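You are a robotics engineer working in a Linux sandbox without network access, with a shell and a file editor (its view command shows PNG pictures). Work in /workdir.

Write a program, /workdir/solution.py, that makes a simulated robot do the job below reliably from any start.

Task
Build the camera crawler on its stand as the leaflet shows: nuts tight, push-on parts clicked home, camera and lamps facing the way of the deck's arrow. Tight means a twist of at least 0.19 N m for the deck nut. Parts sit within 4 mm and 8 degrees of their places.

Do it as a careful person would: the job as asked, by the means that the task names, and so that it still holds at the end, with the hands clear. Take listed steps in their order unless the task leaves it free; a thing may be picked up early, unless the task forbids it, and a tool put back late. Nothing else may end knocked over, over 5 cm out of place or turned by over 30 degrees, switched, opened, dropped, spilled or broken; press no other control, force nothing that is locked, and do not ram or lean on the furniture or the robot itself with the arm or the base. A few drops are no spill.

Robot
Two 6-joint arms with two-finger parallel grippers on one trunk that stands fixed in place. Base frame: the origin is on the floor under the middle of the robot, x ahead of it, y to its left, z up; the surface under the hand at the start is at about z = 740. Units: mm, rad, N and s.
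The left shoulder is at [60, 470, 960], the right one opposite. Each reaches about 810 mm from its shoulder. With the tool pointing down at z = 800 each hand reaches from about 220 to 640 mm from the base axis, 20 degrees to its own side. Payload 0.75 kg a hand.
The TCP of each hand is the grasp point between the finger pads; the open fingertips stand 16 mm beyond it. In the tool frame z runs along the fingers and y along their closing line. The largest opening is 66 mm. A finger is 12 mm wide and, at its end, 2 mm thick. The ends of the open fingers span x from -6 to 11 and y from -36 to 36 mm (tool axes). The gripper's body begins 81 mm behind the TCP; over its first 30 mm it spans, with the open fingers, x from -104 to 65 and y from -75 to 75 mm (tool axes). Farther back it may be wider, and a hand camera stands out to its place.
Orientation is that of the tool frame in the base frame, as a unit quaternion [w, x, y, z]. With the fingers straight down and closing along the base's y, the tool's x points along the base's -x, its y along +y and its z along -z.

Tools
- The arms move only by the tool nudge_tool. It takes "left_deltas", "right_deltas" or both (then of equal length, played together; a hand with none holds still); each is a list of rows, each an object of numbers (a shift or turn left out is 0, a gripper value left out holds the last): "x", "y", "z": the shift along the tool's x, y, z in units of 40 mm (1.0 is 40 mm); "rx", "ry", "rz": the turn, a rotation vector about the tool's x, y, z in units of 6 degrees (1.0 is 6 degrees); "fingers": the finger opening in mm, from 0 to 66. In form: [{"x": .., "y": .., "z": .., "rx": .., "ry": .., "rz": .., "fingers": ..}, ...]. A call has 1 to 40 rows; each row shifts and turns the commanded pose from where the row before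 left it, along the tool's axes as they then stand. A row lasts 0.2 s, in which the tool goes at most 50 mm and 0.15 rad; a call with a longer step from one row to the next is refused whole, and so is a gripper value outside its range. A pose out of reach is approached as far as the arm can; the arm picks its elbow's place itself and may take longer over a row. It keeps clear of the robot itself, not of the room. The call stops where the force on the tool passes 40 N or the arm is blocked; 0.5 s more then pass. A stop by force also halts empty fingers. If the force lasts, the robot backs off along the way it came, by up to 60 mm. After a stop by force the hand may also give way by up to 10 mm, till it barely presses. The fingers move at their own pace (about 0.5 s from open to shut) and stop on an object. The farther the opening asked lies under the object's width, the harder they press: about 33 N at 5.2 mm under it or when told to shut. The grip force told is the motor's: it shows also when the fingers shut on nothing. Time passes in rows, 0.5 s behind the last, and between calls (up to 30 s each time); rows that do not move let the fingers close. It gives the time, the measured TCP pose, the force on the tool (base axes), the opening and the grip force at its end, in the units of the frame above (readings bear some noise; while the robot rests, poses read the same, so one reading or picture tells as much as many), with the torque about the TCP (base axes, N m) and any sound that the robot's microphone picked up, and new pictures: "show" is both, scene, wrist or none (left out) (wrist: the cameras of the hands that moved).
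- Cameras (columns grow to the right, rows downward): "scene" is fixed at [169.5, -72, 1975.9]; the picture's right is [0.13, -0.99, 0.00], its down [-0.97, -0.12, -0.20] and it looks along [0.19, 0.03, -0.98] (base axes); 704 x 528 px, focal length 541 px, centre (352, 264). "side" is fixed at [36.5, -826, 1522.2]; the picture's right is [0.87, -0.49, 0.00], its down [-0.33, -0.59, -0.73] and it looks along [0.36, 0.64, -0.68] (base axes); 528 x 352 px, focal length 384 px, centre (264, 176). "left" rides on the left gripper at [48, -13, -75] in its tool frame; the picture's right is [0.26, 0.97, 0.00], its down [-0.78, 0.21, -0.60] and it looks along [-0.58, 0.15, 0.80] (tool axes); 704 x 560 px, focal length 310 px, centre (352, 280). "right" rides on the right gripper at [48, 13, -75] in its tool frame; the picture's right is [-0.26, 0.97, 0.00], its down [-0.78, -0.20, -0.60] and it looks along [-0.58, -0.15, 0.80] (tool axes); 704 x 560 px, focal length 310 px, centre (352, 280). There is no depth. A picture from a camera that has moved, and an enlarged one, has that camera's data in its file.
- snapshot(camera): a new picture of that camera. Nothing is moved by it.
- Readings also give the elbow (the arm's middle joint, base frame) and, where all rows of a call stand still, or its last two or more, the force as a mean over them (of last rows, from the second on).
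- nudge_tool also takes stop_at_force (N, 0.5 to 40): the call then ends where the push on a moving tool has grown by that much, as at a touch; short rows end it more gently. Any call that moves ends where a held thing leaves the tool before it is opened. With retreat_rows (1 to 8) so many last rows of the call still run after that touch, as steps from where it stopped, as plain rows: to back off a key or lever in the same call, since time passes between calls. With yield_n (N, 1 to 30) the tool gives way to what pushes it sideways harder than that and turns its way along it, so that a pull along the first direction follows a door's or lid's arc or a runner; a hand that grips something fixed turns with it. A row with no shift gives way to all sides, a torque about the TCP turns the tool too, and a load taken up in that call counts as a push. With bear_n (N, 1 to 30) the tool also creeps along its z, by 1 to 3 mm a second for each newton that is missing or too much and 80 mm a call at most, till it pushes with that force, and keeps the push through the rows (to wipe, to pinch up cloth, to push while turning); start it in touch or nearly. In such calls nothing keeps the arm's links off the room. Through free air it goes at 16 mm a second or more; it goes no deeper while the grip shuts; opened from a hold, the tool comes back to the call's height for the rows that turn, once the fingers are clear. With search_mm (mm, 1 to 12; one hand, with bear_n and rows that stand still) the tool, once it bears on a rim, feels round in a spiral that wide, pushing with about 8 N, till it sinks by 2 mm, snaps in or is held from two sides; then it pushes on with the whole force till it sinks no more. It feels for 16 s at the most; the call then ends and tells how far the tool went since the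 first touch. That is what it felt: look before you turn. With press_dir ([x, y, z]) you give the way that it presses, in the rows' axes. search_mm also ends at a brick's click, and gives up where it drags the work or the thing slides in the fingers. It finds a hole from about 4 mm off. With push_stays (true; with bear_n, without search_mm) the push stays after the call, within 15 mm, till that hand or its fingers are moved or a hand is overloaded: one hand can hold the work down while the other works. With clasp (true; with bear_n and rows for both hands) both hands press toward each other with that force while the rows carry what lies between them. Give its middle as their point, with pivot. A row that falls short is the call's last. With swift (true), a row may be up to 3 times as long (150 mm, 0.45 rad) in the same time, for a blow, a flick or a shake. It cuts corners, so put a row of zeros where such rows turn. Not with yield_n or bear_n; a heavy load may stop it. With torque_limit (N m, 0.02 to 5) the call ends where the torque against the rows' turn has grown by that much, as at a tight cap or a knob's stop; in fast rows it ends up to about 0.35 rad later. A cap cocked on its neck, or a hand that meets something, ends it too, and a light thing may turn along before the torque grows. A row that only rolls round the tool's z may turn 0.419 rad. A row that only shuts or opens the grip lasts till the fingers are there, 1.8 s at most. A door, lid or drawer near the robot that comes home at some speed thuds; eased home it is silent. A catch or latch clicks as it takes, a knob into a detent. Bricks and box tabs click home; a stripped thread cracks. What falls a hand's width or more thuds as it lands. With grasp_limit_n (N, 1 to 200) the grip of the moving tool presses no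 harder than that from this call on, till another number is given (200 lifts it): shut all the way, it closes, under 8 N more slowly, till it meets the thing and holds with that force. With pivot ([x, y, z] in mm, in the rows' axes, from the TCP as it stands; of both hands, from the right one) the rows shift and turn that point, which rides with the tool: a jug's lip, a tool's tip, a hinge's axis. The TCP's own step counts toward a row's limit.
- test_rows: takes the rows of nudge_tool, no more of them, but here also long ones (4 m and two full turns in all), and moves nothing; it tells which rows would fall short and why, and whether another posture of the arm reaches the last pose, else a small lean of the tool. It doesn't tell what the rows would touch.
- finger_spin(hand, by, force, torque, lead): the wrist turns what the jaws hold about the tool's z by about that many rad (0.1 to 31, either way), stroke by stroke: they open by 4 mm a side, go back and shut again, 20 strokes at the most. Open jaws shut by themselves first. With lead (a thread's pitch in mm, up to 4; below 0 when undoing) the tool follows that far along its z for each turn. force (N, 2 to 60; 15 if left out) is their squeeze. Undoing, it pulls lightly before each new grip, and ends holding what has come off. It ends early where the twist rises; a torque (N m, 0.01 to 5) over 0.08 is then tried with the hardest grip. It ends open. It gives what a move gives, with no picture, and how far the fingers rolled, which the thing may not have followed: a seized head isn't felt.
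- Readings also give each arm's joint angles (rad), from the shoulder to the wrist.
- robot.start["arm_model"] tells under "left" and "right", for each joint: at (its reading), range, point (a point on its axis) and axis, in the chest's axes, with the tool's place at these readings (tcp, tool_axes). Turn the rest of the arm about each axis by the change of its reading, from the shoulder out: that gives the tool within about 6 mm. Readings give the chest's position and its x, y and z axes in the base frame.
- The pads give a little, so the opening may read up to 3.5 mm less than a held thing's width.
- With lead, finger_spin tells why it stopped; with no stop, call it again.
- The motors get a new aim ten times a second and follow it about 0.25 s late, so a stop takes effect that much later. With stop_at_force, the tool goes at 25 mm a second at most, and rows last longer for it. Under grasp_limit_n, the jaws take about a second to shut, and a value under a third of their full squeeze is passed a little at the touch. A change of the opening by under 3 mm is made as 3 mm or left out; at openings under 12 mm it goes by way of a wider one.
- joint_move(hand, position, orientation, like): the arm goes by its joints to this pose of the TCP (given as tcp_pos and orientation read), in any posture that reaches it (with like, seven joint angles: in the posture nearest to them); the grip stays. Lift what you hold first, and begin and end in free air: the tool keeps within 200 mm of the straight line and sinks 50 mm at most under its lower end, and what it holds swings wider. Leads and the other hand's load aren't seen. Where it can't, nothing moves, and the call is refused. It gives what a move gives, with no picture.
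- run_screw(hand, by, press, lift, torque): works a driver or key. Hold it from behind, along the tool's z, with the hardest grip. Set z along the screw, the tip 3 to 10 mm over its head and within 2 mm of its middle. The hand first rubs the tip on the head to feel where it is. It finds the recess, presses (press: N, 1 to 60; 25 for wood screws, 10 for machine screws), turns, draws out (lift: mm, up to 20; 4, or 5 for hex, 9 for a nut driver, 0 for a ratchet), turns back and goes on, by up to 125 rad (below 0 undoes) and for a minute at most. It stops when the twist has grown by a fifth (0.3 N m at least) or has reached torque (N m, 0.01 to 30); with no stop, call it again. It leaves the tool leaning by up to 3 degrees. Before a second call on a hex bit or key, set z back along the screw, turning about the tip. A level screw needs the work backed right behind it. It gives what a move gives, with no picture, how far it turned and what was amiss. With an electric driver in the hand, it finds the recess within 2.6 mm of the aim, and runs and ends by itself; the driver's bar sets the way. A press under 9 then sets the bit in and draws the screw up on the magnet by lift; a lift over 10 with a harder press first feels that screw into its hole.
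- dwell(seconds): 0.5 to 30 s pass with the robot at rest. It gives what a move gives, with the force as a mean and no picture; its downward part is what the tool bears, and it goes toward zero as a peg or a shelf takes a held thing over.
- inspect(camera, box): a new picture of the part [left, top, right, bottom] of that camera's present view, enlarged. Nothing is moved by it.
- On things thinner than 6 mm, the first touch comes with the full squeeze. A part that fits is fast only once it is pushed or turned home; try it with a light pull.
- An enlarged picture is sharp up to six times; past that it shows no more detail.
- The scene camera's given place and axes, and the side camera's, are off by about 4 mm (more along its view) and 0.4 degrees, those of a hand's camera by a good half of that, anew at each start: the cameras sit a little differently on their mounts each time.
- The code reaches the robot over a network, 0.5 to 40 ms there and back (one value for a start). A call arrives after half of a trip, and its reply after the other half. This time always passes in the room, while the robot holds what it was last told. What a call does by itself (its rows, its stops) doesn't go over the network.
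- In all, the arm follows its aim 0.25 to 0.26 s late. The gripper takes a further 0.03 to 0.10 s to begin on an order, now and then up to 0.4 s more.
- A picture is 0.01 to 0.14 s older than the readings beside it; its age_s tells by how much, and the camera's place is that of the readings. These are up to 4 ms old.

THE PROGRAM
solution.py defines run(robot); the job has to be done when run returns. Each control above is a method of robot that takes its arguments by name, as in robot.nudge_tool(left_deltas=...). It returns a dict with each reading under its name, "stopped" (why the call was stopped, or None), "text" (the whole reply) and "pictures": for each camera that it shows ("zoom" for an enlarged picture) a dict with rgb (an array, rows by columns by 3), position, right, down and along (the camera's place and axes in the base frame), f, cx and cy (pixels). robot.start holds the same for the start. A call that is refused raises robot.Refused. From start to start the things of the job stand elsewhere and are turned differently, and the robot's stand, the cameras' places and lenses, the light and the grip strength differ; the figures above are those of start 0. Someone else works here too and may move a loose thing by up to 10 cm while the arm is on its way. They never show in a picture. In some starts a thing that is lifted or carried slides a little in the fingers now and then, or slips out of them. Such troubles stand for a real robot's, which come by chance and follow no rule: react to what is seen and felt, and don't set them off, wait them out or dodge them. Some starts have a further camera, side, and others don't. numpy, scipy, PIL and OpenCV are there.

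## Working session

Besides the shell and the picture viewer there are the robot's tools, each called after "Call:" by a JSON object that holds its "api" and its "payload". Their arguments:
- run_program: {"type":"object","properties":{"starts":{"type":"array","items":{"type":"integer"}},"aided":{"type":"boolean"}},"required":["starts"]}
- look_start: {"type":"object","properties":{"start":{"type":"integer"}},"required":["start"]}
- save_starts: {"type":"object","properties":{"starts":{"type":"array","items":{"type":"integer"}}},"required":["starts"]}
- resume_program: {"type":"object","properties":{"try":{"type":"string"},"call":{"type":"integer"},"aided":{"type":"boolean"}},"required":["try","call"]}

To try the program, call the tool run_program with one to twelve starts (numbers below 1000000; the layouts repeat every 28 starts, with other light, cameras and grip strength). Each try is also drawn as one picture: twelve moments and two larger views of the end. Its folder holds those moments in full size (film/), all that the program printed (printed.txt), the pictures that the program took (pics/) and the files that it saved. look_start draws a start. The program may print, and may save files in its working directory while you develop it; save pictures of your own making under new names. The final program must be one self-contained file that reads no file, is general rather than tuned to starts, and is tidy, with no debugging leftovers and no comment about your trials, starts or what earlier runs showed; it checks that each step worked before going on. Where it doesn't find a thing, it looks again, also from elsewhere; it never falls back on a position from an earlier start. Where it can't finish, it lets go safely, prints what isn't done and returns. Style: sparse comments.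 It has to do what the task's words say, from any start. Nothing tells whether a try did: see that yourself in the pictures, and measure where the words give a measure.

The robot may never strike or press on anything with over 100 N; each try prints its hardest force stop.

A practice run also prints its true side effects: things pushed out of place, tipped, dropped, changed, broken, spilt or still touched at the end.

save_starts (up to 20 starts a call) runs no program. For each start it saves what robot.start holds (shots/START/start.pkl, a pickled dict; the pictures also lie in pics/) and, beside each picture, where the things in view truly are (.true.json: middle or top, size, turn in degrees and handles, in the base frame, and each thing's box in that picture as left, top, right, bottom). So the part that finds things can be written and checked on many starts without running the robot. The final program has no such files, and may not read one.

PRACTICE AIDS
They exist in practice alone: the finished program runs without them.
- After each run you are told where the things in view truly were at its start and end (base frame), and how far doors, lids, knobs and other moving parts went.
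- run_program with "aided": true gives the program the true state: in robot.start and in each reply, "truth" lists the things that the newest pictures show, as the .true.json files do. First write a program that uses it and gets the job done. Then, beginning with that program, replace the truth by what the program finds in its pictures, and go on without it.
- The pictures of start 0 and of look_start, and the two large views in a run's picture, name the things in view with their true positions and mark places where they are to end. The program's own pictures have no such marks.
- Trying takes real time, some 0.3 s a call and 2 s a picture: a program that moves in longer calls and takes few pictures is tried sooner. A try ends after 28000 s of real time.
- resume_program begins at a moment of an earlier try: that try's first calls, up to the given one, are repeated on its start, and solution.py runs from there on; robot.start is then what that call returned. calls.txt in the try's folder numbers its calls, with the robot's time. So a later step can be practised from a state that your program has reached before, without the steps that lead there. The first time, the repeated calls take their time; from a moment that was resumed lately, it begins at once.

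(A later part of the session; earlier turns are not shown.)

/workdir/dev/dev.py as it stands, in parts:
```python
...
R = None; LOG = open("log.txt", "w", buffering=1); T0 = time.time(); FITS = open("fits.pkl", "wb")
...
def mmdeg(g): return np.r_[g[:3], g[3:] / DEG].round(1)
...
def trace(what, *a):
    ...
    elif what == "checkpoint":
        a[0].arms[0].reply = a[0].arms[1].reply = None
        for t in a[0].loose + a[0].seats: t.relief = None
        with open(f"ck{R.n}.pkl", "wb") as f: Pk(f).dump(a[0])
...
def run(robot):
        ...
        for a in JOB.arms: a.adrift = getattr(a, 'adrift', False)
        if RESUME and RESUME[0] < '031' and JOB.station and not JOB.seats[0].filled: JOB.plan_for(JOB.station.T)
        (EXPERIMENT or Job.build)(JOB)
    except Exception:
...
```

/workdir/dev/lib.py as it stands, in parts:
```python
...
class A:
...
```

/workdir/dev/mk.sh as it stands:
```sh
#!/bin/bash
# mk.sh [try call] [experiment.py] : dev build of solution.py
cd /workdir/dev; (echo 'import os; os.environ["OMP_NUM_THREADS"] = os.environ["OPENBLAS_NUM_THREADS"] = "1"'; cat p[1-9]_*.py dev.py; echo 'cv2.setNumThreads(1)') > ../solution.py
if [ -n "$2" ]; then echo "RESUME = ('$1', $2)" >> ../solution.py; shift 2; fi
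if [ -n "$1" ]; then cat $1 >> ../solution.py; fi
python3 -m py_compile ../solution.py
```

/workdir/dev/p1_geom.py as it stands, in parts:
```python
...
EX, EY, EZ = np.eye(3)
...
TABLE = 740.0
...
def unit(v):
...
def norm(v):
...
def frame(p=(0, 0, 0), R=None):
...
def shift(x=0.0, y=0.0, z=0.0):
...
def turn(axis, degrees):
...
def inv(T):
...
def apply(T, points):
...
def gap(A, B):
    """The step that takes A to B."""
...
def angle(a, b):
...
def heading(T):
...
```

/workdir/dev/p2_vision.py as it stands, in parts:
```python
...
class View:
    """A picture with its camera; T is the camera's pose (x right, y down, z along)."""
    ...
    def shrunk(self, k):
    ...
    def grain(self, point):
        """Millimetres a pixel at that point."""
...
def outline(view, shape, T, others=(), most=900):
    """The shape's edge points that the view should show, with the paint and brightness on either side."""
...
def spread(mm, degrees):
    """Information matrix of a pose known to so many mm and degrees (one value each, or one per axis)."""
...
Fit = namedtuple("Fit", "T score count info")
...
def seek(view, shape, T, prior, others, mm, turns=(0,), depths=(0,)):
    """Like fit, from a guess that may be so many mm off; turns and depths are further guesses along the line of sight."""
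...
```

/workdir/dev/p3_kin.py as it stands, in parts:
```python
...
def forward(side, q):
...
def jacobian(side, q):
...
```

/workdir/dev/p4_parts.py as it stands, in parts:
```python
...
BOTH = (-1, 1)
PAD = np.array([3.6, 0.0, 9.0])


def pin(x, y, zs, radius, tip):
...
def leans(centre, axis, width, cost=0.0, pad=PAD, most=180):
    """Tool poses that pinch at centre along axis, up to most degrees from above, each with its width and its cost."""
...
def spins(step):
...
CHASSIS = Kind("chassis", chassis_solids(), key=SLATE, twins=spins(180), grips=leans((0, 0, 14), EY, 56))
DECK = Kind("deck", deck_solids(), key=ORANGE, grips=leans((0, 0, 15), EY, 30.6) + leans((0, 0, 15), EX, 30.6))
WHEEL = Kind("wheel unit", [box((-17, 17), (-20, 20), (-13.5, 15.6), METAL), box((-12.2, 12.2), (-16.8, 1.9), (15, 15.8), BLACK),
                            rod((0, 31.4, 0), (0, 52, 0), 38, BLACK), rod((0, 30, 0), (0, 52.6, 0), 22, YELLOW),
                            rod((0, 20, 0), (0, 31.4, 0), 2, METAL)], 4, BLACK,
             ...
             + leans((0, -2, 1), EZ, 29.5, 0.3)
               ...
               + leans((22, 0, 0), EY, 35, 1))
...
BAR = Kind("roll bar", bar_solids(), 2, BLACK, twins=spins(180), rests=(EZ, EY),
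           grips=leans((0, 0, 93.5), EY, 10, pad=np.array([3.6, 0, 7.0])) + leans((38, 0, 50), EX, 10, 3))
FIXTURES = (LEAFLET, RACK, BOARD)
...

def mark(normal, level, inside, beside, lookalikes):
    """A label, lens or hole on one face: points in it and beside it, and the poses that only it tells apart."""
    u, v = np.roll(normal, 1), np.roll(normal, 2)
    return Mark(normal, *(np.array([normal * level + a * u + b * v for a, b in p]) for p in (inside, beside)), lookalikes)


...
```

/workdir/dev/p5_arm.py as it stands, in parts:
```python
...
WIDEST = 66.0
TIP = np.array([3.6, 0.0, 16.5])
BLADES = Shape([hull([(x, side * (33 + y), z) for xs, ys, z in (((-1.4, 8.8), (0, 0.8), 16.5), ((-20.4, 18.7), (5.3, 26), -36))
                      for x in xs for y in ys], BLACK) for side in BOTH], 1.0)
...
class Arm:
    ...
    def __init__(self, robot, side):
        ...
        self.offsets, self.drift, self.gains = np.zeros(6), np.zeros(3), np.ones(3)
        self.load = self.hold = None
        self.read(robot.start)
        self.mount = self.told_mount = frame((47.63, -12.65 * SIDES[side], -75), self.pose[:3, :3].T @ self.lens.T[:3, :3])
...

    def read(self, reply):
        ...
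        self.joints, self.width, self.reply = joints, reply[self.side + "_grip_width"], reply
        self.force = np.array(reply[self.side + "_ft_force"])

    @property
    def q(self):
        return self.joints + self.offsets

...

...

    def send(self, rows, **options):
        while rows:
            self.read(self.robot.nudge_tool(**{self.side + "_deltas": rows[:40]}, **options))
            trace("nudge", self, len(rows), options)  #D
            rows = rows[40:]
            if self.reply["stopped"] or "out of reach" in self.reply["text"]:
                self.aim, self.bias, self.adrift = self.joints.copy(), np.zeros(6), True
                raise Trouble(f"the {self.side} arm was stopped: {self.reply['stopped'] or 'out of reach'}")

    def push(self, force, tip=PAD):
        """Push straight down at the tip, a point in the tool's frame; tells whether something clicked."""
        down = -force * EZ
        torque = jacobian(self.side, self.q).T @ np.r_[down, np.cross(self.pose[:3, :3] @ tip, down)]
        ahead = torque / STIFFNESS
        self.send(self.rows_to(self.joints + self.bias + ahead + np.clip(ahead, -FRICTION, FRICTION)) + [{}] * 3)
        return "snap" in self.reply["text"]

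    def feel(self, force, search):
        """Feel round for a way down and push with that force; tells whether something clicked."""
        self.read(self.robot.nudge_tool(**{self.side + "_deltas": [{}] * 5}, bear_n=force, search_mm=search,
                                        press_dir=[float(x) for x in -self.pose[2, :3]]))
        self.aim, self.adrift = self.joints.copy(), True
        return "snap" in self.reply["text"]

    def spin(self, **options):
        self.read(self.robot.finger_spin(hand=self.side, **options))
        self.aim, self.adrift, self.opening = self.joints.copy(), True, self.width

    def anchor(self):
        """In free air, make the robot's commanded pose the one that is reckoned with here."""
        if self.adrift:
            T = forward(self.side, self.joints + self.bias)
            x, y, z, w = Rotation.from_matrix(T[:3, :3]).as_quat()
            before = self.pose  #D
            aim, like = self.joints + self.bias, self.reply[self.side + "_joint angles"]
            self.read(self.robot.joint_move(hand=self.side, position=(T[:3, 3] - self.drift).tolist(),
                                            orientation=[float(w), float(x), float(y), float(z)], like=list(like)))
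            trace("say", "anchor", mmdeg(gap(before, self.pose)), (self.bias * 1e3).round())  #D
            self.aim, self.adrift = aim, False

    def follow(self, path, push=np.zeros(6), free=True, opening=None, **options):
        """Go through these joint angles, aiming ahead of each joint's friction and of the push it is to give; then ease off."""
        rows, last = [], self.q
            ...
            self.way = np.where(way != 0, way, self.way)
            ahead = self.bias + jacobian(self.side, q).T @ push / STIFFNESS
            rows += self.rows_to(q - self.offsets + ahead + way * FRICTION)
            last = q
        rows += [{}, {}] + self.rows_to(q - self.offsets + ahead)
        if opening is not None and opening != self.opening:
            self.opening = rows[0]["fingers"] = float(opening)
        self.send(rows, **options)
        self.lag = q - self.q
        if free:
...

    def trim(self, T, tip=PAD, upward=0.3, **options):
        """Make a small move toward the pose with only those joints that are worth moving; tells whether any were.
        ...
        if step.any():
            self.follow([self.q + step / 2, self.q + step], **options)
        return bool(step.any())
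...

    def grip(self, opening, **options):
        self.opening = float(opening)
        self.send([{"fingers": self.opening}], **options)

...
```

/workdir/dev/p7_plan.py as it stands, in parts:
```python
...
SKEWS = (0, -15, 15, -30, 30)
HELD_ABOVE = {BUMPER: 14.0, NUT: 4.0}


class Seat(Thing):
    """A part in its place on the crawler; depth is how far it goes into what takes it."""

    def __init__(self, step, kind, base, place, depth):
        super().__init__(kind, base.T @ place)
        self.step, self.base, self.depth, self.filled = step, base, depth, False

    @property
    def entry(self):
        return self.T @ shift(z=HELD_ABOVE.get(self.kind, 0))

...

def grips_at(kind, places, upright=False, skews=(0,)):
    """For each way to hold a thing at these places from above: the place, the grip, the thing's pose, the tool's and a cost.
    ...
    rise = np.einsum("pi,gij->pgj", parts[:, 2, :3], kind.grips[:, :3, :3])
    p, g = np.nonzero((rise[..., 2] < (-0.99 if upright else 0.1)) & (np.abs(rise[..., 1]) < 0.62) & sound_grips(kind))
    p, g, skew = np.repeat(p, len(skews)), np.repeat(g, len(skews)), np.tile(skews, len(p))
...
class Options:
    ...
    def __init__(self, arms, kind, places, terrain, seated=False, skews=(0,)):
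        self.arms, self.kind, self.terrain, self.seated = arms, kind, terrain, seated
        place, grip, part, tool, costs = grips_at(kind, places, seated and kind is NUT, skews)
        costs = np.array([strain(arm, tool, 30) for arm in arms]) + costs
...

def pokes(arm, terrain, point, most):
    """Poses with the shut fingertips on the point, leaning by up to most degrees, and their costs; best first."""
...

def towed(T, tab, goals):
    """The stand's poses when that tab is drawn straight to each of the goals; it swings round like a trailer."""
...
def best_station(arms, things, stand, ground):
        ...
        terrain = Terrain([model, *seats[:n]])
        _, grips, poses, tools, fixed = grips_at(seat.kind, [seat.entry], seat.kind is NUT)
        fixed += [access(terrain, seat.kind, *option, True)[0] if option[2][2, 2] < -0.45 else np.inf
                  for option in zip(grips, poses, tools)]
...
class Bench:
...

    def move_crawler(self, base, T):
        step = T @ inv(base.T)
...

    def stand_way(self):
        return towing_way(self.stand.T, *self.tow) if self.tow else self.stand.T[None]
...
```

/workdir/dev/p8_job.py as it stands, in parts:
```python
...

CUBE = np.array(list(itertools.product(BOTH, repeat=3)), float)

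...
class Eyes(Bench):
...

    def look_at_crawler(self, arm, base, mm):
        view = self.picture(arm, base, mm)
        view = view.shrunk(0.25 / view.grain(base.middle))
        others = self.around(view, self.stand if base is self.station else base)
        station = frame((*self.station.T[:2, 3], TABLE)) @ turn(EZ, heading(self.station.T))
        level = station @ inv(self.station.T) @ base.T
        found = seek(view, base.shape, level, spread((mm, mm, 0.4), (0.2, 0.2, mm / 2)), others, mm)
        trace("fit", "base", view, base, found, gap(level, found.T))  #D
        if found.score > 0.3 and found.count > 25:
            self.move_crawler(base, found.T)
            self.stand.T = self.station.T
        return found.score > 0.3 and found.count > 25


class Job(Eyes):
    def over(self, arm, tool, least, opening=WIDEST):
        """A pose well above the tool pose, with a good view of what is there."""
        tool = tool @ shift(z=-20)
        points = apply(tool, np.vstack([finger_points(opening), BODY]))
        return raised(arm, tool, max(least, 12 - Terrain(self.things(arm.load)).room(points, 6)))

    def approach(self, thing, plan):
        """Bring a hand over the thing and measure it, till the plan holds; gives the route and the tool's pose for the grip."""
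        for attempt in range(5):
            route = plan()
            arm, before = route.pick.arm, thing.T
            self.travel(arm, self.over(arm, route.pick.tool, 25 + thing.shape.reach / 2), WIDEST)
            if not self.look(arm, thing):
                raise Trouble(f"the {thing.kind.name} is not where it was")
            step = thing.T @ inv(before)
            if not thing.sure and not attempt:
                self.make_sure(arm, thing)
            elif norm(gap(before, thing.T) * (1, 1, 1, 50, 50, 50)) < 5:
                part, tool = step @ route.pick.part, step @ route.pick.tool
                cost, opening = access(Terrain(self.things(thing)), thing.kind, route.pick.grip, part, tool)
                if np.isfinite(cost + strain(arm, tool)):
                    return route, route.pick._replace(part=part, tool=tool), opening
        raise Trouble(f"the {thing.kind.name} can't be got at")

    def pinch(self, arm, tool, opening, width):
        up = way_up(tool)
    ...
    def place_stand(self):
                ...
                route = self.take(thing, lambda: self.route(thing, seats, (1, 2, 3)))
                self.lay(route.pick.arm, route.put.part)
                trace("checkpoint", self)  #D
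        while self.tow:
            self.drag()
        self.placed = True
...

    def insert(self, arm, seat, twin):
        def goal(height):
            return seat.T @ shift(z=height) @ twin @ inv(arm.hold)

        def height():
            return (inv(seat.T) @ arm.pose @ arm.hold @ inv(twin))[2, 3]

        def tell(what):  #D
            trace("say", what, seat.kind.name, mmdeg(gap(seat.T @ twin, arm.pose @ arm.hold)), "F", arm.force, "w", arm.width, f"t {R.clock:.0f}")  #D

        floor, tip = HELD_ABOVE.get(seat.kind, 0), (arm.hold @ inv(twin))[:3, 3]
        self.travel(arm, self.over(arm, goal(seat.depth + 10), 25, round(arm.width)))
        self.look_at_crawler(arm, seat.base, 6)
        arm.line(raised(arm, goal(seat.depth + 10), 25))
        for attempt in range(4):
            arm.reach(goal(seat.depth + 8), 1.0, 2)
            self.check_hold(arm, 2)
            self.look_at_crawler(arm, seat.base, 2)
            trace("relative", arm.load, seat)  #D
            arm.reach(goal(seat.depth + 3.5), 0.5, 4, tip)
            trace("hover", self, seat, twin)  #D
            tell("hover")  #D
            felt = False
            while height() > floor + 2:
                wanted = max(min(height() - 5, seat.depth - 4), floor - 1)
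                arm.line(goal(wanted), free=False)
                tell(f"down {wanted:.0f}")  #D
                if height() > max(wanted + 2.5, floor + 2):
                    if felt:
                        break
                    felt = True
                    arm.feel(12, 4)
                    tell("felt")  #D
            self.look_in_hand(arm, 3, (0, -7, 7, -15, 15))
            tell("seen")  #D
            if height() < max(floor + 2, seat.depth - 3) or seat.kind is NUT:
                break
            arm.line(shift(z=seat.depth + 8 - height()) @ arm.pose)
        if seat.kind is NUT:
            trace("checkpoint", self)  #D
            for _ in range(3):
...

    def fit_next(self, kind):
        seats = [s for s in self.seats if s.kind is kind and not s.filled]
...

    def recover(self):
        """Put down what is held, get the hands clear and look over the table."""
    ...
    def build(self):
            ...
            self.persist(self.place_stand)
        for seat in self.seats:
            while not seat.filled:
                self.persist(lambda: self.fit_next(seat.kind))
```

```bash
cd /workdir/dev; mkdir -p old2; cp p[1-8]_*.py old2/; python3 - <<'EOF'
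import re
def sub(f, a, b, n=1):
    s = open(f).read(); assert a in s, (f, a); open(f, 'w').write(s.replace(a, b, n))
def cut(f, a, b, new=""):
    s = open(f).read(); i = s.index(a); j = s.index(b, i) if b else len(s); open(f, 'w').write(s[:i] + new + s[j:])

# p4
sub('p4_parts.py', "PAD = np.array([3.6, 0.0, 9.0])\n", "PAD = np.array([3.6, 0.0, 9.0])\nTIP = np.array([3.6, 0.0, 16.5])\n")
sub('p5_arm.py', "TIP = np.array([3.6, 0.0, 16.5])\n", "")
sub('p4_parts.py', "pad=np.array([3.6, 0, 7.0]))", "pad=PAD + EZ)")
sub('p4_parts.py', "\n\ndef mark(", '''

def tips(centre, opening, *axes):
    """Tool poses with the fingertips, so far apart along one of the axes, on a part's top."""
    return opening, np.array([T for axis in axes for T, *_ in leans(centre, axis, opening, pad=TIP, most=45)])


PRESSES = {CHASSIS: tips((0, 0, 26), 44, EY), WHEEL: tips((0, 2, 15.6), 18, EX, EY), BATTERY: tips((0, 0, 13.5), 20, EX, EY),
           BUMPER: tips((0, 0, 20), 50, EY), DECK: tips((0, 0, 4), 56, EX, EY), NUT: tips((0, 0, 25), 13, EY),
           RECEIVER: tips((0, 0, 12), 12, EX, EY), CAMERA: tips((0, 0, 82), 14, EX, EY), LAMP: tips((0, 0, 36), 5, EX, EY),
           ANTENNA: tips((0, 0, 92.3), 0, EY), BAR: tips((0, 0, 98.5), 26, EX)}


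def mark(''')

# p5
cut('p5_arm.py', "    def send(self", "    def anchor(self", '''    def send(self, rows, **options):
        while rows:
            self.read(self.robot.nudge_tool(**{self.side + "_deltas": rows[:40]}, **options))
            trace("nudge", self, len(rows), options)  #D
            rows = rows[40:]
            if self.reply["stopped"] or "out of reach" in self.reply["text"] or "search_mm" in options:
                self.aim, self.adrift = self.joints + self.bias, True
                if not options:
                    raise Trouble(f"the {self.side} arm was stopped: {self.reply['stopped'] or 'out of reach'}")
                break

    def push(self, force, tip):
        """Push straight down at the tip, a point in the tool's frame."""
        down = -force * EZ
        ahead = jacobian(self.side, self.q).T @ np.r_[down, np.cross(self.pose[:3, :3] @ tip, down)] / STIFFNESS
        self.send(self.rows_to(self.joints + self.bias + ahead + np.clip(ahead, -FRICTION, FRICTION)) + [{}] * 4)

    def press(self, most, tip, lowest):
        """Push down ever harder, till something snaps, the force is the most allowed or the tip has sunk to that height."""
        force, level = 5, apply(self.pose, tip)[2]
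        for _ in range(16):
            self.push(force, tip)
            before, level = level, apply(self.pose, tip)[2]
            trace("say", "push", force, level - lowest, self.force, self.width)  #D
            if self.snapped or level < lowest or (force == most and before - level < 1):
                break
            force = min(force + 4 * (before - level < 1.5), most)
        self.follow([self.q], free=False)

    def feel(self, force, search):
        """Feel round for a way down."""
        self.send([{}] * 5, bear_n=force, search_mm=search, press_dir=[float(x) for x in -self.pose[2, :3]])

    def roll(self, by, **options):
        """Turn only the last joint; gives the twist against it."""
        self.send(self.rows_to(self.aim + by * np.eye(6)[5]) + [{}] * 3, **options)
        return -float(self.reply[self.side + "_wrist_torque"] @ self.pose[:3, 2])

''')
sub('p5_arm.py', "        self.load = self.hold = None\n", "        self.load = self.hold = self.grip_index = self.snapped = None\n")
sub('p5_arm.py', "        self.force = np.array(reply[self.side + \"_ft_force\"])\n", "        self.force = np.array(reply[self.side + \"_ft_force\"])  #D\n        self.snapped = self.snapped or \"snap\" in reply[\"text\"].partition(\"heard:\")[2].partition(\"\\n\")[0]\n")
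sub('p5_arm.py', "def follow(self, path, push=np.zeros(6), free=True, opening=None, **options):\n        \"\"\"Go through these joint angles, aiming ahead of each joint's friction and of the push it is to give; then ease off.\"\"\"",
    "def follow(self, path, free=True, opening=None):\n        \"\"\"Go through these joint angles, aiming ahead of each joint's friction; then ease off.\"\"\"")
sub('p5_arm.py', "            ahead = self.bias + jacobian(self.side, q).T @ push / STIFFNESS\n            rows += self.rows_to(q - self.offsets + ahead + way * FRICTION)", "            rows += self.rows_to(q - self.offsets + self.bias + way * FRICTION)")
sub('p5_arm.py', "self.rows_to(q - self.offsets + ahead)", "self.rows_to(q - self.offsets + self.bias)")
sub('p5_arm.py', "        self.send(rows, **options)\n        self.lag", "        self.send(rows)\n        self.lag")
sub('p5_arm.py', "def trim(self, T, tip=PAD, upward=0.3, **options):", "def trim(self, T, tip=PAD, upward=0.3):")
sub('p5_arm.py', "self.follow([self.q + step / 2, self.q + step], **options)", "self.follow([self.q + step / 2, self.q + step])")
sub('p5_arm.py', "    def grip(self, opening, **options):\n        self.opening = float(opening)\n        self.send([{\"fingers\": self.opening}], **options)", "    def grip(self, opening):\n        self.opening = float(opening)\n        self.send([{\"fingers\": self.opening}])")

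# p7
sub('p7_plan.py', "HELD_ABOVE = {BUMPER: 14.0, NUT: 4.0}", "HELD_ABOVE = {BUMPER: 14.0, NUT: 6.0}")
cut('p7_plan.py', "class Seat(Thing)", "    @property\n    def entry", '''class Seat(Thing):
    """A part in its place on the crawler; depth is how far it goes into what takes it."""

    def __init__(self, step, kind, base, place, depth):
        super().__init__(kind, base.T @ place)
        self.on_stand = base.on_stand @ place if isinstance(base, Seat) else place
        self.step, self.base, self.depth = step, base, depth
        self.push_on, self.filled, self.fast, self.done = step > 6, False, False, False

''')
cut('p7_plan.py', "def pokes(", "def towed(")
cut('p7_plan.py', "    def move_crawler(", "    def stand_way", '''    def move_crawler(self, T):
        self.stand.T = self.station.T = T
        for seat in self.seats:
            seat.T = T @ seat.on_stand

''')
sub('p7_plan.py', "def grips_at(kind, places, upright=False, skews=(0,)):", "def grips_at(kind, places, skews=(0,)):")
sub('p7_plan.py', "(rise[..., 2] < (-0.99 if upright else 0.1))", "(rise[..., 2] < 0.1)")
sub('p7_plan.py', "grips_at(kind, places, seated and kind is NUT, skews)", "grips_at(kind, places, skews)")
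sub('p7_plan.py', "grips_at(seat.kind, [seat.entry], seat.kind is NUT)", "grips_at(seat.kind, [seat.entry])")
sub('p7_plan.py', "if option[2][2, 2] < -0.45 else np.inf", "if option[2][2, 2] < (-0.99 if seat.kind is NUT else -0.45) else np.inf")

# p8
cut('p8_job.py', "    def look_at_crawler(", "class Job(Eyes)", '''    def look_at_crawler(self, arm, base, mm):
        view = self.picture(arm, base, mm)
        view = view.shrunk(0.25 / view.grain(base.middle))
        others = self.around(view, self.stand if base is self.station else base)
        on_stand = np.eye(4) if base is self.station else base.on_stand
        level = frame((*base.T[:2, 3], TABLE + on_stand[2, 3])) @ turn(EZ, heading(base.T))
        found = seek(view, base.shape, level, spread((mm, mm, 0.4), (0.2, 0.2, mm / 2)), others, mm)
        trace("fit", "base", view, base, found, gap(level, found.T))  #D
        if found.score > 0.3 and found.count > 25:
            self.move_crawler(found.T @ inv(on_stand))
        return found.score > 0.3 and found.count > 25

    def vantage(self, thing, taken=()):
        """The arm and pose with the best slanting view of the thing, away from the lines of sight that were taken."""
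        terrain, choices = Terrain(self.things()), []
        for arm in self.arms:
            poses, costs = viewpoints(arm, terrain, thing.middle, np.add((110, 160, 260), thing.shape.reach))
            eyes = poses @ arm.mount
            sights = unit(eyes[:, :3, 3] - thing.middle)
            costs = 0.5 * costs + 12 * (sights[:, 2] - 0.75) ** 2 + np.linalg.norm(eyes[:, :3, 3] - thing.middle, axis=1) / 100
            costs += np.linalg.norm(poses[:, :3, 3] - arm.pose[:3, 3], axis=1) / 200 + sum(4 * (sights @ s > 0.85) for s in taken)
            for _ in range(min(6, len(costs))):
                i = costs.argmin()
                view = View(arm.lens.rgb, arm.lens.f, *arm.lens.centre, eyes[i])
                shown = outline(view, thing.shape, thing.T, self.around(view, thing)).weight.sum()
                choices.append((costs[i] - 3 * np.log(shown + 1), arm, poses[i], sights[i]))
                costs += 3 * (sights @ sights[i] > 0.93)
        if not choices:
            raise Trouble(f"there is no view of the {thing.kind.name}")
        return min(choices, key=lambda c: c[0])[1:]

    def look_at_seat(self, seat):
        """The pose of the part that should be on this seat; None if it isn't there."""
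        sights, best = [], Fit(None, 0.25, 0, None)
        while len(sights) < 3 and best.score < 0.45:
            arm, pose, sight = self.vantage(seat, sights)
            sights.append(sight)
            self.travel(arm, pose, WIDEST)
            self.look_at_crawler(arm, seat if seat.kind in (CHASSIS, DECK) and not sights else seat.base, 4)
            view = self.picture(arm, seat, seat.depth)
            others, fits = self.around(view, seat), []
            for height in np.linspace(0, seat.depth, 4):
                tilts = [turn(axis, a) for axis in (EX, EY) for a in (-12, 12) if 0 < height < seat.depth]
                for S in [np.eye(4)] + tilts:
                    T = seat.T @ shift(z=height)
                    fits.append(seek(view, seat.shape, T @ S, spread((1.2, 1.2, 4), (5, 5, 2) if height else 2), others, 3))
                if fits[0].score > 0.6:
                    break
            found = max(fits, key=lambda f: f.score * (1.1 if f is fits[0] else 1) * (f.count > 15))
            trace("fit", "seated", view, seat, found, gap(seat.T, found.T))  #D
            best = max(best, found._replace(T=inv(seat.T) @ found.T), key=lambda f: f.score)
        return best.T


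''')
sub('p8_job.py', "seat if seat.kind in (CHASSIS, DECK) and not sights else seat.base", "seat.base")
cut('p8_job.py', "    def insert(", "    def fit_next(", '''    def insert(self, arm, seat, twin):
        """Put the held part on its seat, as far as it goes in the fingers, and let go."""
        def goal(height, aside=(0, 0)):
            return seat.T @ shift(*aside, height) @ twin @ inv(arm.hold)

        def place():
            return (inv(seat.T) @ arm.pose @ arm.hold)[:3, 3] - twin[:3, 3]

        def tell(what):  #D
            trace("say", what, seat.kind.name, mmdeg(gap(seat.T @ twin, arm.pose @ arm.hold)), "F", arm.force, "w", arm.width, f"t {R.clock:.0f}")  #D

        floor = min(HELD_ABOVE.get(seat.kind, 0), seat.depth - 5.5)
        arm.snapped = False
        self.travel(arm, self.over(arm, goal(seat.depth + 10), 25, round(arm.width)))
        self.check_hold(arm, 4)
        self.look_at_crawler(arm, seat.base, 6)
        arm.line(raised(arm, goal(seat.depth + 10), 25))
        for aside in ((0, 0), (0, 0), (2, 0), (-2, 0), (0, 2), (0, -2)):
            arm.reach(goal(seat.depth + 8), 1.0, 2)
            self.check_hold(arm, 2)
            self.look_at_crawler(arm, seat.base, 2)
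            trace("relative", arm.load, seat)  #D
            arm.reach(goal(seat.depth + 3.5, aside), 0.5, 4, (arm.hold @ inv(twin))[:3, 3])
            trace("hover", self, seat, twin)  #D
            tell("hover")  #D
            while place()[2] > floor + 2:
                wanted = max(min(place()[2] - 5, seat.depth - 4), floor - 1)
                arm.line(goal(wanted, aside), free=False)
                tell(f"down {wanted:.0f}")  #D
                if place()[2] > max(wanted + 2.5, floor + 2):
                    arm.feel(8 if seat.kind in (BUMPER, BAR) else 12, 4)
                    tell("felt")  #D
                    break
            self.look_in_hand(arm, 3, (0, -7, 7, -15, 15))
            tell("seen")  #D
            if arm.snapped or place()[2] < max(floor + 2.5, seat.depth - 5) and norm(place()[:2]) < 4.5:
                break
            arm.line(shift(z=seat.depth + 8 - place()[2]) @ arm.pose)
        else:
            raise Trouble(f"the {seat.kind.name} does not go on")
        if seat.push_on and not arm.snapped:
            tip = arm.hold[:3, 3]
            arm.press(5 if seat.kind is BAR else 25, tip, apply(goal(-5), tip)[2])
        part = arm.load
        self.let_go(arm)
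        self.loose.remove(part)
        seat.filled, seat.fast = True, arm.snapped
        trace("checkpoint", self)  #D

    def handiest(self, tools, opening):
        """The arm and the one of these tool poses that suit each other best."""
        terrain, options = Terrain(self.things()), []
        for arm in self.arms:
            costs = strain(arm, tools, 30) + (arm.miss(parked(arm.side)) < 40)
            options += [(cost + crowding(terrain, tool, opening), arm, tool) for cost, tool in zip(costs, tools) if np.isfinite(cost)]
        cost, arm, tool = min(options, key=lambda o: o[0], default=(np.inf, None, None))
        if not np.isfinite(cost):
            raise Trouble("neither hand can get there")
        return arm, tool

    def pat(self, seat, off):
        """Press the part down with the fingertips; off is its pose over the seat."""
        opening, poses = PRESSES[seat.kind]
        top = apply(poses[0], TIP)
        lift = max(apply(seat.T @ off, seat.shape.skin)[:, 2].max() - apply(seat.T, seat.shape.skin)[:, 2].max(), 0) + 8
        arm, tool = self.handiest(shift(z=lift) @ (seat.T @ seat.kind.twins[:24 if seat.kind in (NUT, ANTENNA) else 1, None] @ poses).reshape(-1, 4, 4), opening)
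        self.travel(arm, raised(arm, tool, 25), opening)
        arm.reach(tool, 1.0, 3, TIP)
        arm.snapped = False
        arm.press(25 if seat.push_on else 5 if seat.kind is BUMPER else 9, TIP, apply(seat.T, top)[2] - 5)
        self.withdraw(arm)
        seat.fast = seat.fast or arm.snapped

    def tighten(self, seat):
        """Screw the nut down stroke by stroke, till its twist has grown enough."""
        tools = shift(z=6) @ seat.T @ np.array(spins(90)) @ shift(z=18 + PAD[2]) @ turn(EY, 180)
        arm, tool = self.handiest(shift(z=25) @ tools, 34)
        centre, drags = tool[:3, 3] - 25 * EZ, []
        self.travel(arm, tool, 34)
        try:
            for stroke in range(12):
                start = arm.solve(frame(centre - min(0.86 * stroke, 6) * EZ, tool[:3, :3]))
                start[5] = -2.75
                arm.follow([np.r_[arm.q[:5], start[5]]])
                arm.reach(forward(arm.side, start), 0.7, 3, PAD * EZ)
                arm.grip(0)
                if not 20 < arm.width < 27:
                    raise Trouble("the nut is not between the fingers")
                places, near = [arm.pose[:3, 3]], False
                while arm.q[5] < 2.65:
                    twist = arm.roll(0.05 if near else min(1.38, 2.75 - arm.q[5]), torque_limit=0.4 if near else 0.12)
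                    rise = twist - np.median(drags or [min(twist, 0.15)])
                    trace("say", "roll", arm.q[5], twist, rise, arm.width, gap(forward(arm.side, start), arm.pose)[:3], arm.reply["stopped"] is not None)  #D
                    if rise > TIGHT:
                        seat.fast = True
                        return
                    near = rise > 0.08 or bool(arm.reply["stopped"])
                    if not near:
                        drags.append(twist)
                        places.append(arm.pose[:3, 3])
                if len(places) == 5:
                    centre[:2] = np.mean(places, 0)[:2]
                arm.follow([arm.q], free=False)
                arm.grip(34)
        finally:
            arm.follow([arm.q], free=False)
            arm.grip(34)
            self.withdraw(arm)

    def finish(self, seat):
        """See that the part on this seat is home and fast; else it is loose again."""
        for _ in range(3):
            off = self.look_at_seat(seat)
            trace("truth", seat)  #D
            if seat.fast:
                seat.done = True
                return
            if off is None:
                break
            high, lean = off[2, 3], angle(off[:3, 2], EZ)
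            if seat.kind is NUT and high < 9:
                self.tighten(seat)
            elif not seat.push_on and high < 2.5 and lean < 4.5 and norm(off[:2, 3]) < 3.5:
                seat.done = True
                return
            else:
                self.pat(seat, off)
            trace("checkpoint", self)  #D
        off = self.look_at_seat(seat)
        if seat.fast:
            seat.done = True
            return
        seat.filled = False
        if off is not None:
            self.loose.append(Thing(seat.kind, seat.T @ off))
        raise Trouble(f"the {seat.kind.name} is not home")

''')
sub('p8_job.py', "CUBE = np", "TIGHT = 0.27\nCUBE = np")
cut('p8_job.py', "        for seat in self.seats:\n            while not seat.filled", None, '''        for seat in self.seats:
            while not seat.done:
                self.persist(lambda: self.advance(seat.kind))
''')
sub('p8_job.py', "    def recover(self):", '''    def advance(self, kind):
        waiting = [s for s in self.seats if s.filled and not s.done]
        if waiting:
            self.finish(waiting[0])
        else:
            self.fit_next(kind)
        trace("checkpoint", self)  #D

    def recover(self):''')
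sub('p8_job.py', "            self.lay(route.pick.arm, route.put.part)\n        trace(\"checkpoint\", self)  #D\n\n    def advance", "            self.lay(route.pick.arm, route.put.part)\n\n    def advance")
sub('dev.py', "        if RESUME and RESUME[0] < '031' and JOB.station and not JOB.seats[0].filled: JOB.plan_for(JOB.station.T)\n",
 """        if RESUME and RESUME[0] < '034' and JOB.station:
            old = [s.filled for s in JOB.seats]; T = JOB.station.T; JOB.plan_for(frame((*T[:2, 3], TABLE)) @ turn(EZ, heading(T)))
            for s, f in zip(JOB.seats, old): s.filled = s.done = f
            for a in JOB.arms: a.snapped = False
""")
sub('dev.py', """        a[0].arms[0].reply = a[0].arms[1].reply = None
""", "")
EOF
grep -n "reply" dev.py | head; ./mk.sh 024_start12 214
```

```text
(no output)
```

```bash
cd /workdir/dev; cat t21.py; cat t17.sh; ls /tmp/found*.pkl | wc -l; sed -n 1,30p t17.py
```

```text
from lib import *
class A:
    def __init__(s,side): s.side=side; s.offsets=np.zeros(6)
import lib
def tl(T): return angle(T[:3,2],-EZ)
ims=[]
for s in map(int,sys.argv[2:]):
    t0=time.time(); b=Bench([A('left'),A('right')]); b.ground=np.load(f'/tmp/ground{s}.npy')
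    b.loose=found(s)
    st=next(best_stations(b.arms,b.loose,b.stand,b.ground)); b.plan_for(st); t1=time.time()
    out=[f'{s}: stand {b.stand.T[:2,3].round()} {heading(b.stand.T):.0f} -> {st[:2,3].round()} {heading(st):.0f} ({t1-t0:.0f}s)']
    def leg(t,r): return f"{t.kind.name[:3]}{r.pick.arm.side[0].upper()}{tl(r.pick.tool):.0f}/{tl(r.put.tool):.0f}{'' if r.direct else '*'}"
    n=0
    for _ in range(3):
      for p in b.in_the_way():
        r=b.route(p,[x for x in b.seats if x.kind is p.kind],(1,2,3))
        if r is None: out.append('NOCLEAR '+p.kind.name); continue
        out.append(leg(p,r)); p.T=r.put.part@inv(r.pick.part)@p.T; n+=1
    for _ in range(4):
        if norm(gap(b.stand.T,STAND.twin_near(st,b.stand.T)))<0.01: break
        arm,g,path=b.next_drag()
        if arm is None: out.append('NODRAG'); break
        out.append(f'drag{arm.side[0].upper()}{tl(path[0]):.0f}'); b.stand.T=path[-1]@inv(path[0])@b.stand.T
    b.stand.T=st
    h0=Terrain(b.things()+b.seats).heights
    for kind in dict.fromkeys(x.kind for x in b.seats):
        for _ in range(12):
            seats=[x for x in b.seats if x.kind is kind and not x.filled]
            if not seats: break
            for rel in ((0,),(0,1,2)):
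                rs=[(b.route(t,seats,rel),t) for t in b.parts if t.kind is kind]; rs=[x for x in rs if x[0] and (len(rel)>1 or x[0].cost<RELAY+1)]
                if rs: break
            if not rs:
                out.append('NOROUTE '+kind.name); seats[0].filled=True; b.loose.remove([t for t in b.parts if t.kind is kind][0]); continue
            r,t=min(rs,key=lambda x:x[0].cost); out.append(leg(t,r)); n+=1
            if r.direct: seats[r.put.place].filled=True; b.loose.remove(t)
            else: t.T=r.put.part@inv(r.pick.part)@t.T
    print(' '.join(out),f'| {n} legs {time.time()-t1:.0f}s',flush=True)
    ims.append(np.dstack([np.clip((h0-740)*2+(h0>741)*60,0,255),b.ground*60,b.ground*60]).astype(np.uint8)[::-4,::-4])
pickle.dump(ims,open(f'/tmp/ims{sys.argv[1]}.pkl','wb'))
export OMP_NUM_THREADS=1 OPENBLAS_NUM_THREADS=1
python3 t17.py a $(seq 0 13) > /tmp/a.txt 2>&1 & python3 t17.py b $(seq 14 27) > /tmp/b.txt 2>&1; wait; cat /tmp/a.txt /tmp/b.txt
python3 -c "
from util import *; import pickle
a,b=[pickle.load(open(f'/tmp/ims{x}.pkl','rb')) for x in 'ab']; save(tile(a[0]+b[0],12),'m2'); save(tile((a[1]+b[1])[:48],8))"
28
from lib import *
ims=[]; bad=[]
for s in map(int,sys.argv[2:]):
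    v,tr=scene(s); t0=time.time(); f=Finder(v,[]); out=[]
    for k in KINDS:
        th=f.find(k,k.count)
        if len(th)<k.count: out.append(f'MISSING {k.name}')
    dt=time.time()-t0
    pickle.dump([(KINDS.index(t.kind),t.T) for t in f.known],open(f'/tmp/found{s}.pkl','wb'))
    m=[(t,min([x for x in f.known if x.kind is NAME[t['name']]] or f.known,key=lambda x:norm(x.middle-t['centre']))) for t in tr if any(x.kind is NAME[t['name']] for x in f.known)]
    off=np.median([x.middle-t['centre'] for t,x in m],0)*(1,1,0)
    for t,x in m:
        d=x.middle-t['centre']-off; tl=angle(x.T[:3,2],EZ)
        if norm(d)>10 or abs(tl-t['tilt'])>13: out.append(f"{x.kind.name} d{d.round()} tilt {tl:.0f}/{t['tilt']}"); bad.append(draw(v,x.shape,x.T if norm(d)<30 else frame(-d)@x.T,size=200,pad=25,text=f'{s} {x.merit:.0f} {norm(d):.0f}'))
    ims+=[draw(v,x.shape,x.T,size=110,pad=5,text=f'{s}') for x in f.known if x.kind in (LAMP,)]
    print(s,f'{dt:.0f}s',off[:2].round(),out,flush=True)
pickle.dump((ims,bad),open(f'/tmp/ims{sys.argv[1]}.pkl','wb'))
```

```bash
cd /workdir/dev; cat > t21.py <<'EOF'
from lib import *
def tl(T): return angle(T[:3,2],-EZ)
def rest_of(t): return int(np.argmax([max((r[2,:3]@S[:3,:3].T)@t.T[2,:3] for S in t.kind.twins) for r in t.kind.rests]))
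for s in map(int,sys.argv[1:]):
    t0=time.time(); b=Bench([A('left'),A('right')]); b.ground=np.load(f'/tmp/ground{s}.npy')
    b.loose=found(s)
    st,b.tow=best_station(b.arms,b.loose,b.stand,b.ground); b.plan_for(st); t1=time.time()
    out=[f'{s}: {b.stand.T[:2,3].round()} {heading(b.stand.T):.0f} -> {st[:2,3].round()} {heading(st):.0f} ({t1-t0:.0f}s)']
    def leg(t,r): return f"{t.kind.name[:3]}{r.pick.arm.side[0].upper()}{tl(r.pick.tool):.0f}/{tl(r.put.tool):.0f}{'' if r.direct else '*'}"
    n=0
    for _ in range(3):
      for p in b.in_the_way():
        r=b.route(p,[x for x in b.seats if x.kind is p.kind],(1,2,3))
        if r is None: out.append('NOCLEAR '+p.kind.name); continue
        out.append(leg(p,r)); p.T=r.put.part@inv(r.pick.part)@p.T; n+=1
    b.stand.T=st; b.tow=None; out.append('|')
    for kind in dict.fromkeys(x.kind for x in b.seats):
        for _ in range(12):
            seats=[x for x in b.seats if x.kind is kind and not x.filled]
            if not seats: break
            for rel in ((0,),(0,1,2)):
                rs=[(b.route(t,seats,rel),t) for t in b.parts if t.kind is kind]; rs=[x for x in rs if x[0] and (len(rel)>1 or x[0].cost<RELAY+1)]
                if rs: break
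            if not rs:
                t=[t for t in b.parts if t.kind is kind]
                if t:
                    t=t[0]; st_=ways_to_take(b.arms,t,Terrain(b.things(t))).least(); g=Options(b.arms,kind,[x.entry for x in seats],b.at_step(seats[0].step,t),True).least()
                    out.append(f'NOROUTE({kind.name} {t.middle.round()} r{rest_of(t)} take {st_:.0f} put {g:.0f} aside {b.aside(t).least():.0f})'); b.loose.remove(t)
                else: out.append('MISSING '+kind.name)
                seats[0].filled=True; continue
            r,t=min(rs,key=lambda x:x[0].cost); out.append(leg(t,r)); n+=1
            if r.direct: seats[r.put.place].filled=True; b.loose.remove(t)
            else: t.T=r.put.part@inv(r.pick.part)@t.T
    print(' '.join(out),f'| {n} legs {time.time()-t1:.0f}s',flush=True)
EOF
export OMP_NUM_THREADS=1 OPENBLAS_NUM_THREADS=1; nohup python3 t21.py $(seq 0 27) > /tmp/plan.txt 2>&1 &
```

```text
(no output)
```

Call:
{"api": "resume_program", "payload": {"try": "024_start12", "call": 214, "aided": true}}

```text
start 12: the program ran to its end; ended at 2513 s after 1204 calls; force stops 0; side effects: none; picture: runs/034_start12/film.png
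truly, at the start (base frame, mm): work stand middle [515.0, 44.0, 768.0], turned 174.0 degrees; crawler chassis middle [512.0, 469.0, 779.0], turned -111.0 degrees; drive wheel unit middle [479.0, -151.0, 787.0], turned -90.0 degrees; drive wheel unit middle [479.0, -239.0, 787.0], turned -90.0 degrees; drive wheel unit middle [569.0, -151.0, 787.0], turned -90.0 degrees; drive wheel unit middle [569.0, -239.0, 787.0], turned -90.0 degrees; battery pack middle [356.0, 345.0, 762.0], turned -98.0 degrees; crawler bumper middle [325.0, 56.0, 750.0], turned 95.0 degrees; crawler bumper middle [660.0, -437.0, 750.0], turned 85.0 degrees; crawler deck middle [500.0, 257.0, 769.0], turned -13.0 degrees; roll bar middle [467.0, -313.0, 799.0], turned 0.0 degrees; roll bar middle [467.0, -359.0, 799.0], turned 0.0 degrees; radio receiver middle [352.0, 168.0, 752.0], turned -91.0 degrees; mast camera middle [360.0, -429.0, 759.0], turned -162.0 degrees; deck nut middle [313.0, 5.0, 752.0], turned 124.0 degrees; deck nut middle [388.0, -311.0, 761.0], turned 70.0 degrees
truly, at the end (base frame, mm): work stand middle [396.0, -32.0, 768.0], turned 167.0 degrees; crawler chassis middle [396.0, -33.0, 816.0], turned 167.0 degrees; drive wheel unit middle [329.0, 24.0, 810.0], turned 167.0 degrees; drive wheel unit middle [311.0, -56.0, 810.0], turned -13.0 degrees; drive wheel unit middle [481.0, -10.0, 810.0], turned 167.0 degrees; drive wheel unit middle [463.0, -90.0, 810.0], turned -13.0 degrees; battery pack middle [396.0, -34.0, 813.0], turned -13.0 degrees; crawler bumper middle [286.0, -8.0, 806.0], turned -13.0 degrees; crawler bumper middle [507.0, -58.0, 806.0], turned 167.0 degrees; crawler deck middle [397.0, -34.0, 841.0], turned 167.0 degrees; roll bar middle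 [530.0, -506.0, 746.0], turned 0.0 degrees; roll bar middle [388.0, -73.0, 883.0], turned -13.0 degrees; radio receiver middle [478.0, -52.0, 846.0], turned -13.0 degrees; mast camera middle [393.0, -33.0, 875.0], turned 167.0 degrees; deck nut middle [445.0, -44.0, 846.0], turned 90.0 degrees; deck nut middle [347.0, -22.0, 846.0], turned 76.0 degrees
Traceback (most recent call last):
  File "solution.py", line 2430, in run
    (EXPERIMENT or Job.build)(JOB)
    ~~~~~~~~~~~~~~~~~~~~~~~~~^^^^^
  File "solution.py", line 2355, in build
    self.persist(lambda: self.advance(seat.kind))
    ~~~~~~~~~~~~^^^^^^^^^^^^^^^^^^^^^^^^^^^^^^^^^
  File "solution.py", line 2346, in persist
    raise Trouble("gave up")
<run_path>.Trouble: gave up

calls 1418 real 1264 cpu 105 filled 17
```

```bash
cd /workdir; cat > dev/brief.sh <<'EOF'
#!/bin/bash
# brief.sh run [from] [to] [regex]
awk -v a=${2:-0} -v b=${3:-99999} '{n=substr($1,2)+0; if ($1 !~ /^\[/ || (n>=a && n<=b)) print}' /workdir/runs/$1*/log.txt | grep -E "${4:-say (hover|felt|seen|push)|TEXT|fit seated|trouble|Error|File}" | sed -E 's/nudge_tool the (right|left) tool went since the first touch//; s/stopped in row [0-9]+ \((right|left) hand\)//; s/ say / /; s/it sank and bears again, or is held from two sides CMD=MEAS/SANK/; s/ +/ /g; s/ F \[[^]]*\] w [0-9.]+ t [0-9]+//; s/ at \[.*//' | cut -c1-${5:-150}
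EOF
chmod +x dev/brief.sh; dev/brief.sh 034 0 9999 "say (felt|seen)|TEXT|fit seated|trouble|Error|File"
```

```text
[245] TEXT : [1.0, 0.6, -4.5] | : SANK
[245] felt chassis [ 1.8 -1.7 5.2 0.1 0. 0.8]
[246] seen chassis [ 1.6 -1.5 6.1 1.1 6.1 0.5]
[258] TEXT : [0.5, 1.8, -5.4] | : SANK
[258] felt chassis [ 1.4 -1.4 4.7 -1. -0.9 0.6]
[259] seen chassis [ 1.3 -1.2 5.4 0.2 5.3 0.6]
[271] TEXT : [-1.0, 1.5, -1.3]
[271] felt chassis [ 1.8 -0.5 1.1 -3.4 -3. -0.3]
[272] seen chassis [ 1.1 -0.4 -1.5 -3.1 -2.6 -0.5]
[280] fit seated chassis 0.81 693 [-0.6 1.1 -0.2 0. 0.1 0.1]
[307] TEXT : [-0.7, -0.5, -14.7] | : SANK
[307] felt wheel unit [-0.2 0.2 0.1 0.5 -0.6 0. ]
[308] seen wheel unit [-0.2 0.1 0.2 0.2 -0.4 0. ]
[316] fit seated wheel unit 0.45 235 [ 1.2 -0.4 -1. -1.1 -0.3 -0.9]
[348] seen wheel unit [-0.5 -0.4 0.8 0. 0.2 0. ]
[355] fit seated wheel unit 0.56 239 [ 0.8 1. -1.7 0.2 0.3 0.3]
[381] TEXT : [-1.1, -1.9, -14.9] | : SANK
[381] felt wheel unit [ 0.5 -0.7 0.5 1.5 -0.3 0.1]
[382] seen wheel unit [ 0.4 -1. 0.4 0.6 -0.1 0.2]
[391] fit seated wheel unit 0.53 237 [-1.3 0.4 -2.6 0.7 1.3 -0.1]
[440] TEXT : [-1.2, -2.4, -14.7] | : SANK
[440] felt wheel unit [ 1.6 0.2 1. 2.5 -0.8 -0.2]
[441] seen wheel unit [ 1.6 -0. 1.1 0.7 -0.6 -0.5]
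[449] fit seated wheel unit 0.56 227 [ 0.4 0.2 -0.2 0.1 0. 0.3]
[479] TEXT : [0.5, -0.1, -10.1] | : SANK
[479] felt battery [ 0.8 -1.2 0.4 -0. 0.1 -0. ]
[480] seen battery [ 0.6 -1.2 0.7 -0.1 0. -0.2]
[488] fit seated battery 0.64 176 [ 0.3 -0.6 1. 0.2 0.3 -0. ]
[515] seen bumper [-0.5 -0.4 11.4 -0.4 0.1 -0. ]
[522] fit seated bumper 0.70 174 [ 0.3 0.1 0.4 -0.1 -0.3 -0.2]
[548] TEXT : [-1.3, -1.9, -12.9] | : SANK
[548] felt bumper [ 0.8 1.5 0.7 1.8 -1.3 0.4]
[549] seen bumper [ 0.8 1.3 0.8 1.4 -1.7 0.3]
[557] fit seated bumper 0.50 137 [ 0.6 0.1 -0.8 -1. -0.6 0. ]
[587] seen deck [ 0.8 -0.5 1.7 -0.3 0. -0.1]
[594] fit seated deck 0.54 668 [ 0.9 -0.5 0.3 -0. 0.2 -0.3]
[624] TEXT : [-3.1, -2.4, -7.4] | : SANK
[624] felt deck nut [-0.8 1.2 5.5 2.5 -1.3 -0.2]
[625] seen deck nut [-1.1 0.8 5.8 0.6 0.3 -0.4]
[633] fit seated deck nut 0.67 81 [-0.3 0.7 5. -0.5 -0.2 0. ]
[714] TEXT nudge_tool : the torque grew by the amount asked CMD=MEAS
[729] fit seated deck nut 0.75 71 [-0.5 0.7 -0.7 -0.4 -0.1 0. ]
[755] TEXT : [0.0, 0.9, -6.9] | : SANK
[755] felt deck nut [ 1. 2.4 5.5 1. -0.5 0. ]
[756] seen deck nut [0.6 2.1 5.6 0.1 0.3 0.1]
[764] fit seated deck nut 0.62 81 [ 0. 1. 5.6 -1.1 0. 0. ]
[840] TEXT nudge_tool : the torque grew by the amount asked CMD=MEAS
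[849] TEXT nudge_tool : the torque grew by the amount asked CMD=MEAS
[861] fit seated deck nut 0.65 78 [-0.3 0.9 -0.4 -0.7 0.2 0. ]
[892] TEXT : [2.0, -0.1, -0.9]
[892] felt receiver [ 3.7 -4.5 7.2 -2.1 -2. 0.4]
[893] seen receiver [ 3.7 -4.5 7.5 -2. -1.1 0.4]
[906] TEXT : [0.6, 0.2, -1.4] | heard: snap | : SANK
[906] felt receiver [-0.2 -1. 1.1 -1. -1.1 -0.4]
[907] seen receiver [-0.1 -1.1 1.3 -0.8 -0.1 -0.3]
[915] fit seated receiver 0.56 102 [ 0. -0. 0.9 -0.2 0.1 -0.1]
[948] seen mast camera [ 0.1 1.3 1.2 0.1 -0.2 -0.2]
[953] TEXT nudge_tool heard: snap
[961] fit seated mast camera 0.48 139 [ 0.4 0.1 0.1 -0.1 0.1 -0. ]
[1010] TEXT : [-0.6, -5.7, -11.0] | heard: snap | : SANK
[1010] felt lamp [ 0.1 -1.1 -1.2 2.4 -1. 0.4]
[1011] seen lamp [ 0.2 -0.9 -1.2 2.6 -1.2 0.5]
[1019] fit seated lamp 0.59 84 [ 0.2 -1.2 -0.7 0.7 0.9 -0.8]
[1072] seen lamp [ 1.1 -0.2 0.4 0.5 -0.6 0.1]
[1075] TEXT nudge_tool heard: snap
[1083] fit seated lamp 0.68 84 [ 0.8 0.6 -1. -0.4 1.1 -0.4]
[1108] TEXT : [0.4, -0.3, -8.6] | : SANK
[1108] felt antenna [ 0.7 2.5 1.2 0.9 -0.2 0. ]
[1109] seen antenna [ 1.4 3.1 0.7 -0.1 -1.1 -0.7]
[1112] TEXT nudge_tool heard: snap
[1121] fit seated antenna 0.49 87 [-0.5 0.1 -0.3 -0.3 -0.5 -0. ]
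[1151] TEXT : [-2.1, -5.8, -11.2] | heard: snap | : SANK
[1151] felt antenna [-0.4 -1.9 -1. 2.1 -1.7 -0.1]
[1152] seen antenna [-0.3 -2.1 -1.3 1.5 -1.6 -0.1]
[1160] fit seated antenna 0.66 88 [ 0.4 -0. 0.8 -0.4 -5.7 -0.1]
[1190] seen roll bar [-0.3 0.5 -1.2 0.3 0.4 0.2]
[1200] fit seated roll bar 0.33 181 [-0.6 -0.4 -2.4 0.1 1.6 -0.1]
[1203] fit seated roll bar 0.35 198 [-0.2 -0.1 -1.1 0.1 0. -0.1]
[1206] fit seated roll bar 0.57 142 [ 0.6 -0.6 -1.4 -0.2 -0.3 -0.1]
[1225] fit seated roll bar 0.30 184 [-0.2 -0.3 -1.4 -0.1 0.1 -0. ]
[1228] fit seated roll bar 0.37 201 [-0.3 -0.3 -0.9 0.1 0.1 -0. ]
[1231] fit seated roll bar 0.54 151 [ 0.6 -0.5 -1.1 -0.1 -0.2 -0.1]
[1251] fit seated roll bar 0.31 178 [-0.4 -0.3 -2.3 0.2 1.3 0.2]
[1254] fit seated roll bar 0.37 198 [-0.2 -0.2 -1.1 0.1 0.1 0. ]
[1257] fit seated roll bar 0.56 143 [ 0.7 -0.5 -1.3 -0.2 -0.2 -0.1]
[1276] fit seated roll bar 0.30 187 [-0.1 0.1 -1.3 1.2 0.9 0.3]
[1279] fit seated roll bar 0.37 198 [-0.2 -0.1 -1. 0.1 0. 0. ]
[1282] fit seated roll bar 0.56 143 [ 0.7 -0.4 -1.5 -0.2 -0.3 -0.1]
[1282] trouble the roll bar is not home
[1318] TEXT : [-0.4, -4.4, -2.9]
[1318] felt roll bar [ 1.5 1.2 11. 1.2 -0.4 0.3]
[1319] seen roll bar [ 8.3 2.8 14.5 2.2 -4.4 0.8]
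[1330] TEXT : [-0.3, -1.9, -0.1]
[1330] felt roll bar [ 1.7 1.5 11.2 1.4 -0.8 1.1]
[1331] seen roll bar [ 4.6 1.3 11.4 1.3 -2.4 1.1]
[1343] TEXT : [-0.6, -3.5, 0.0]
[1343] felt roll bar [ 1.1 0.8 11.8 1.2 -1. -0.6]
[1344] seen roll bar [ 0.1 0.5 12.1 0.9 -0.7 -1. ]
[1355] TEXT : [5.4, -2.5, -12.4] | : SANK
[1355] felt roll bar [10. 2.7 -1.1 1.9 -1. -0.1]
[1356] seen roll bar [11.3 3.2 -1.2 2.2 -1.6 0.3]
[1365] TEXT : [6.4, 2.4, -13.6] | : SANK
[1365] felt roll bar [ 7.6 6.4 0.4 1.6 -1.4 -0.2]
[1366] seen roll bar [ 7.3 5. -0.8 0.6 -1.5 -1.2]
[1377] TEXT : [-0.7, -3.4, 0.0]
[1377] felt roll bar [ 3.1 2.2 12. 1.7 -1.3 0.5]
[1378] seen roll bar [ 2.6 4. 11.9 2.7 -1.2 0.3]
[1379] trouble the roll bar does not go on
[1408] trouble the fingers met something
 File "solution.py", line 2430, in run
 File "solution.py", line 2355, in build
 File "solution.py", line 2346, in persist
```

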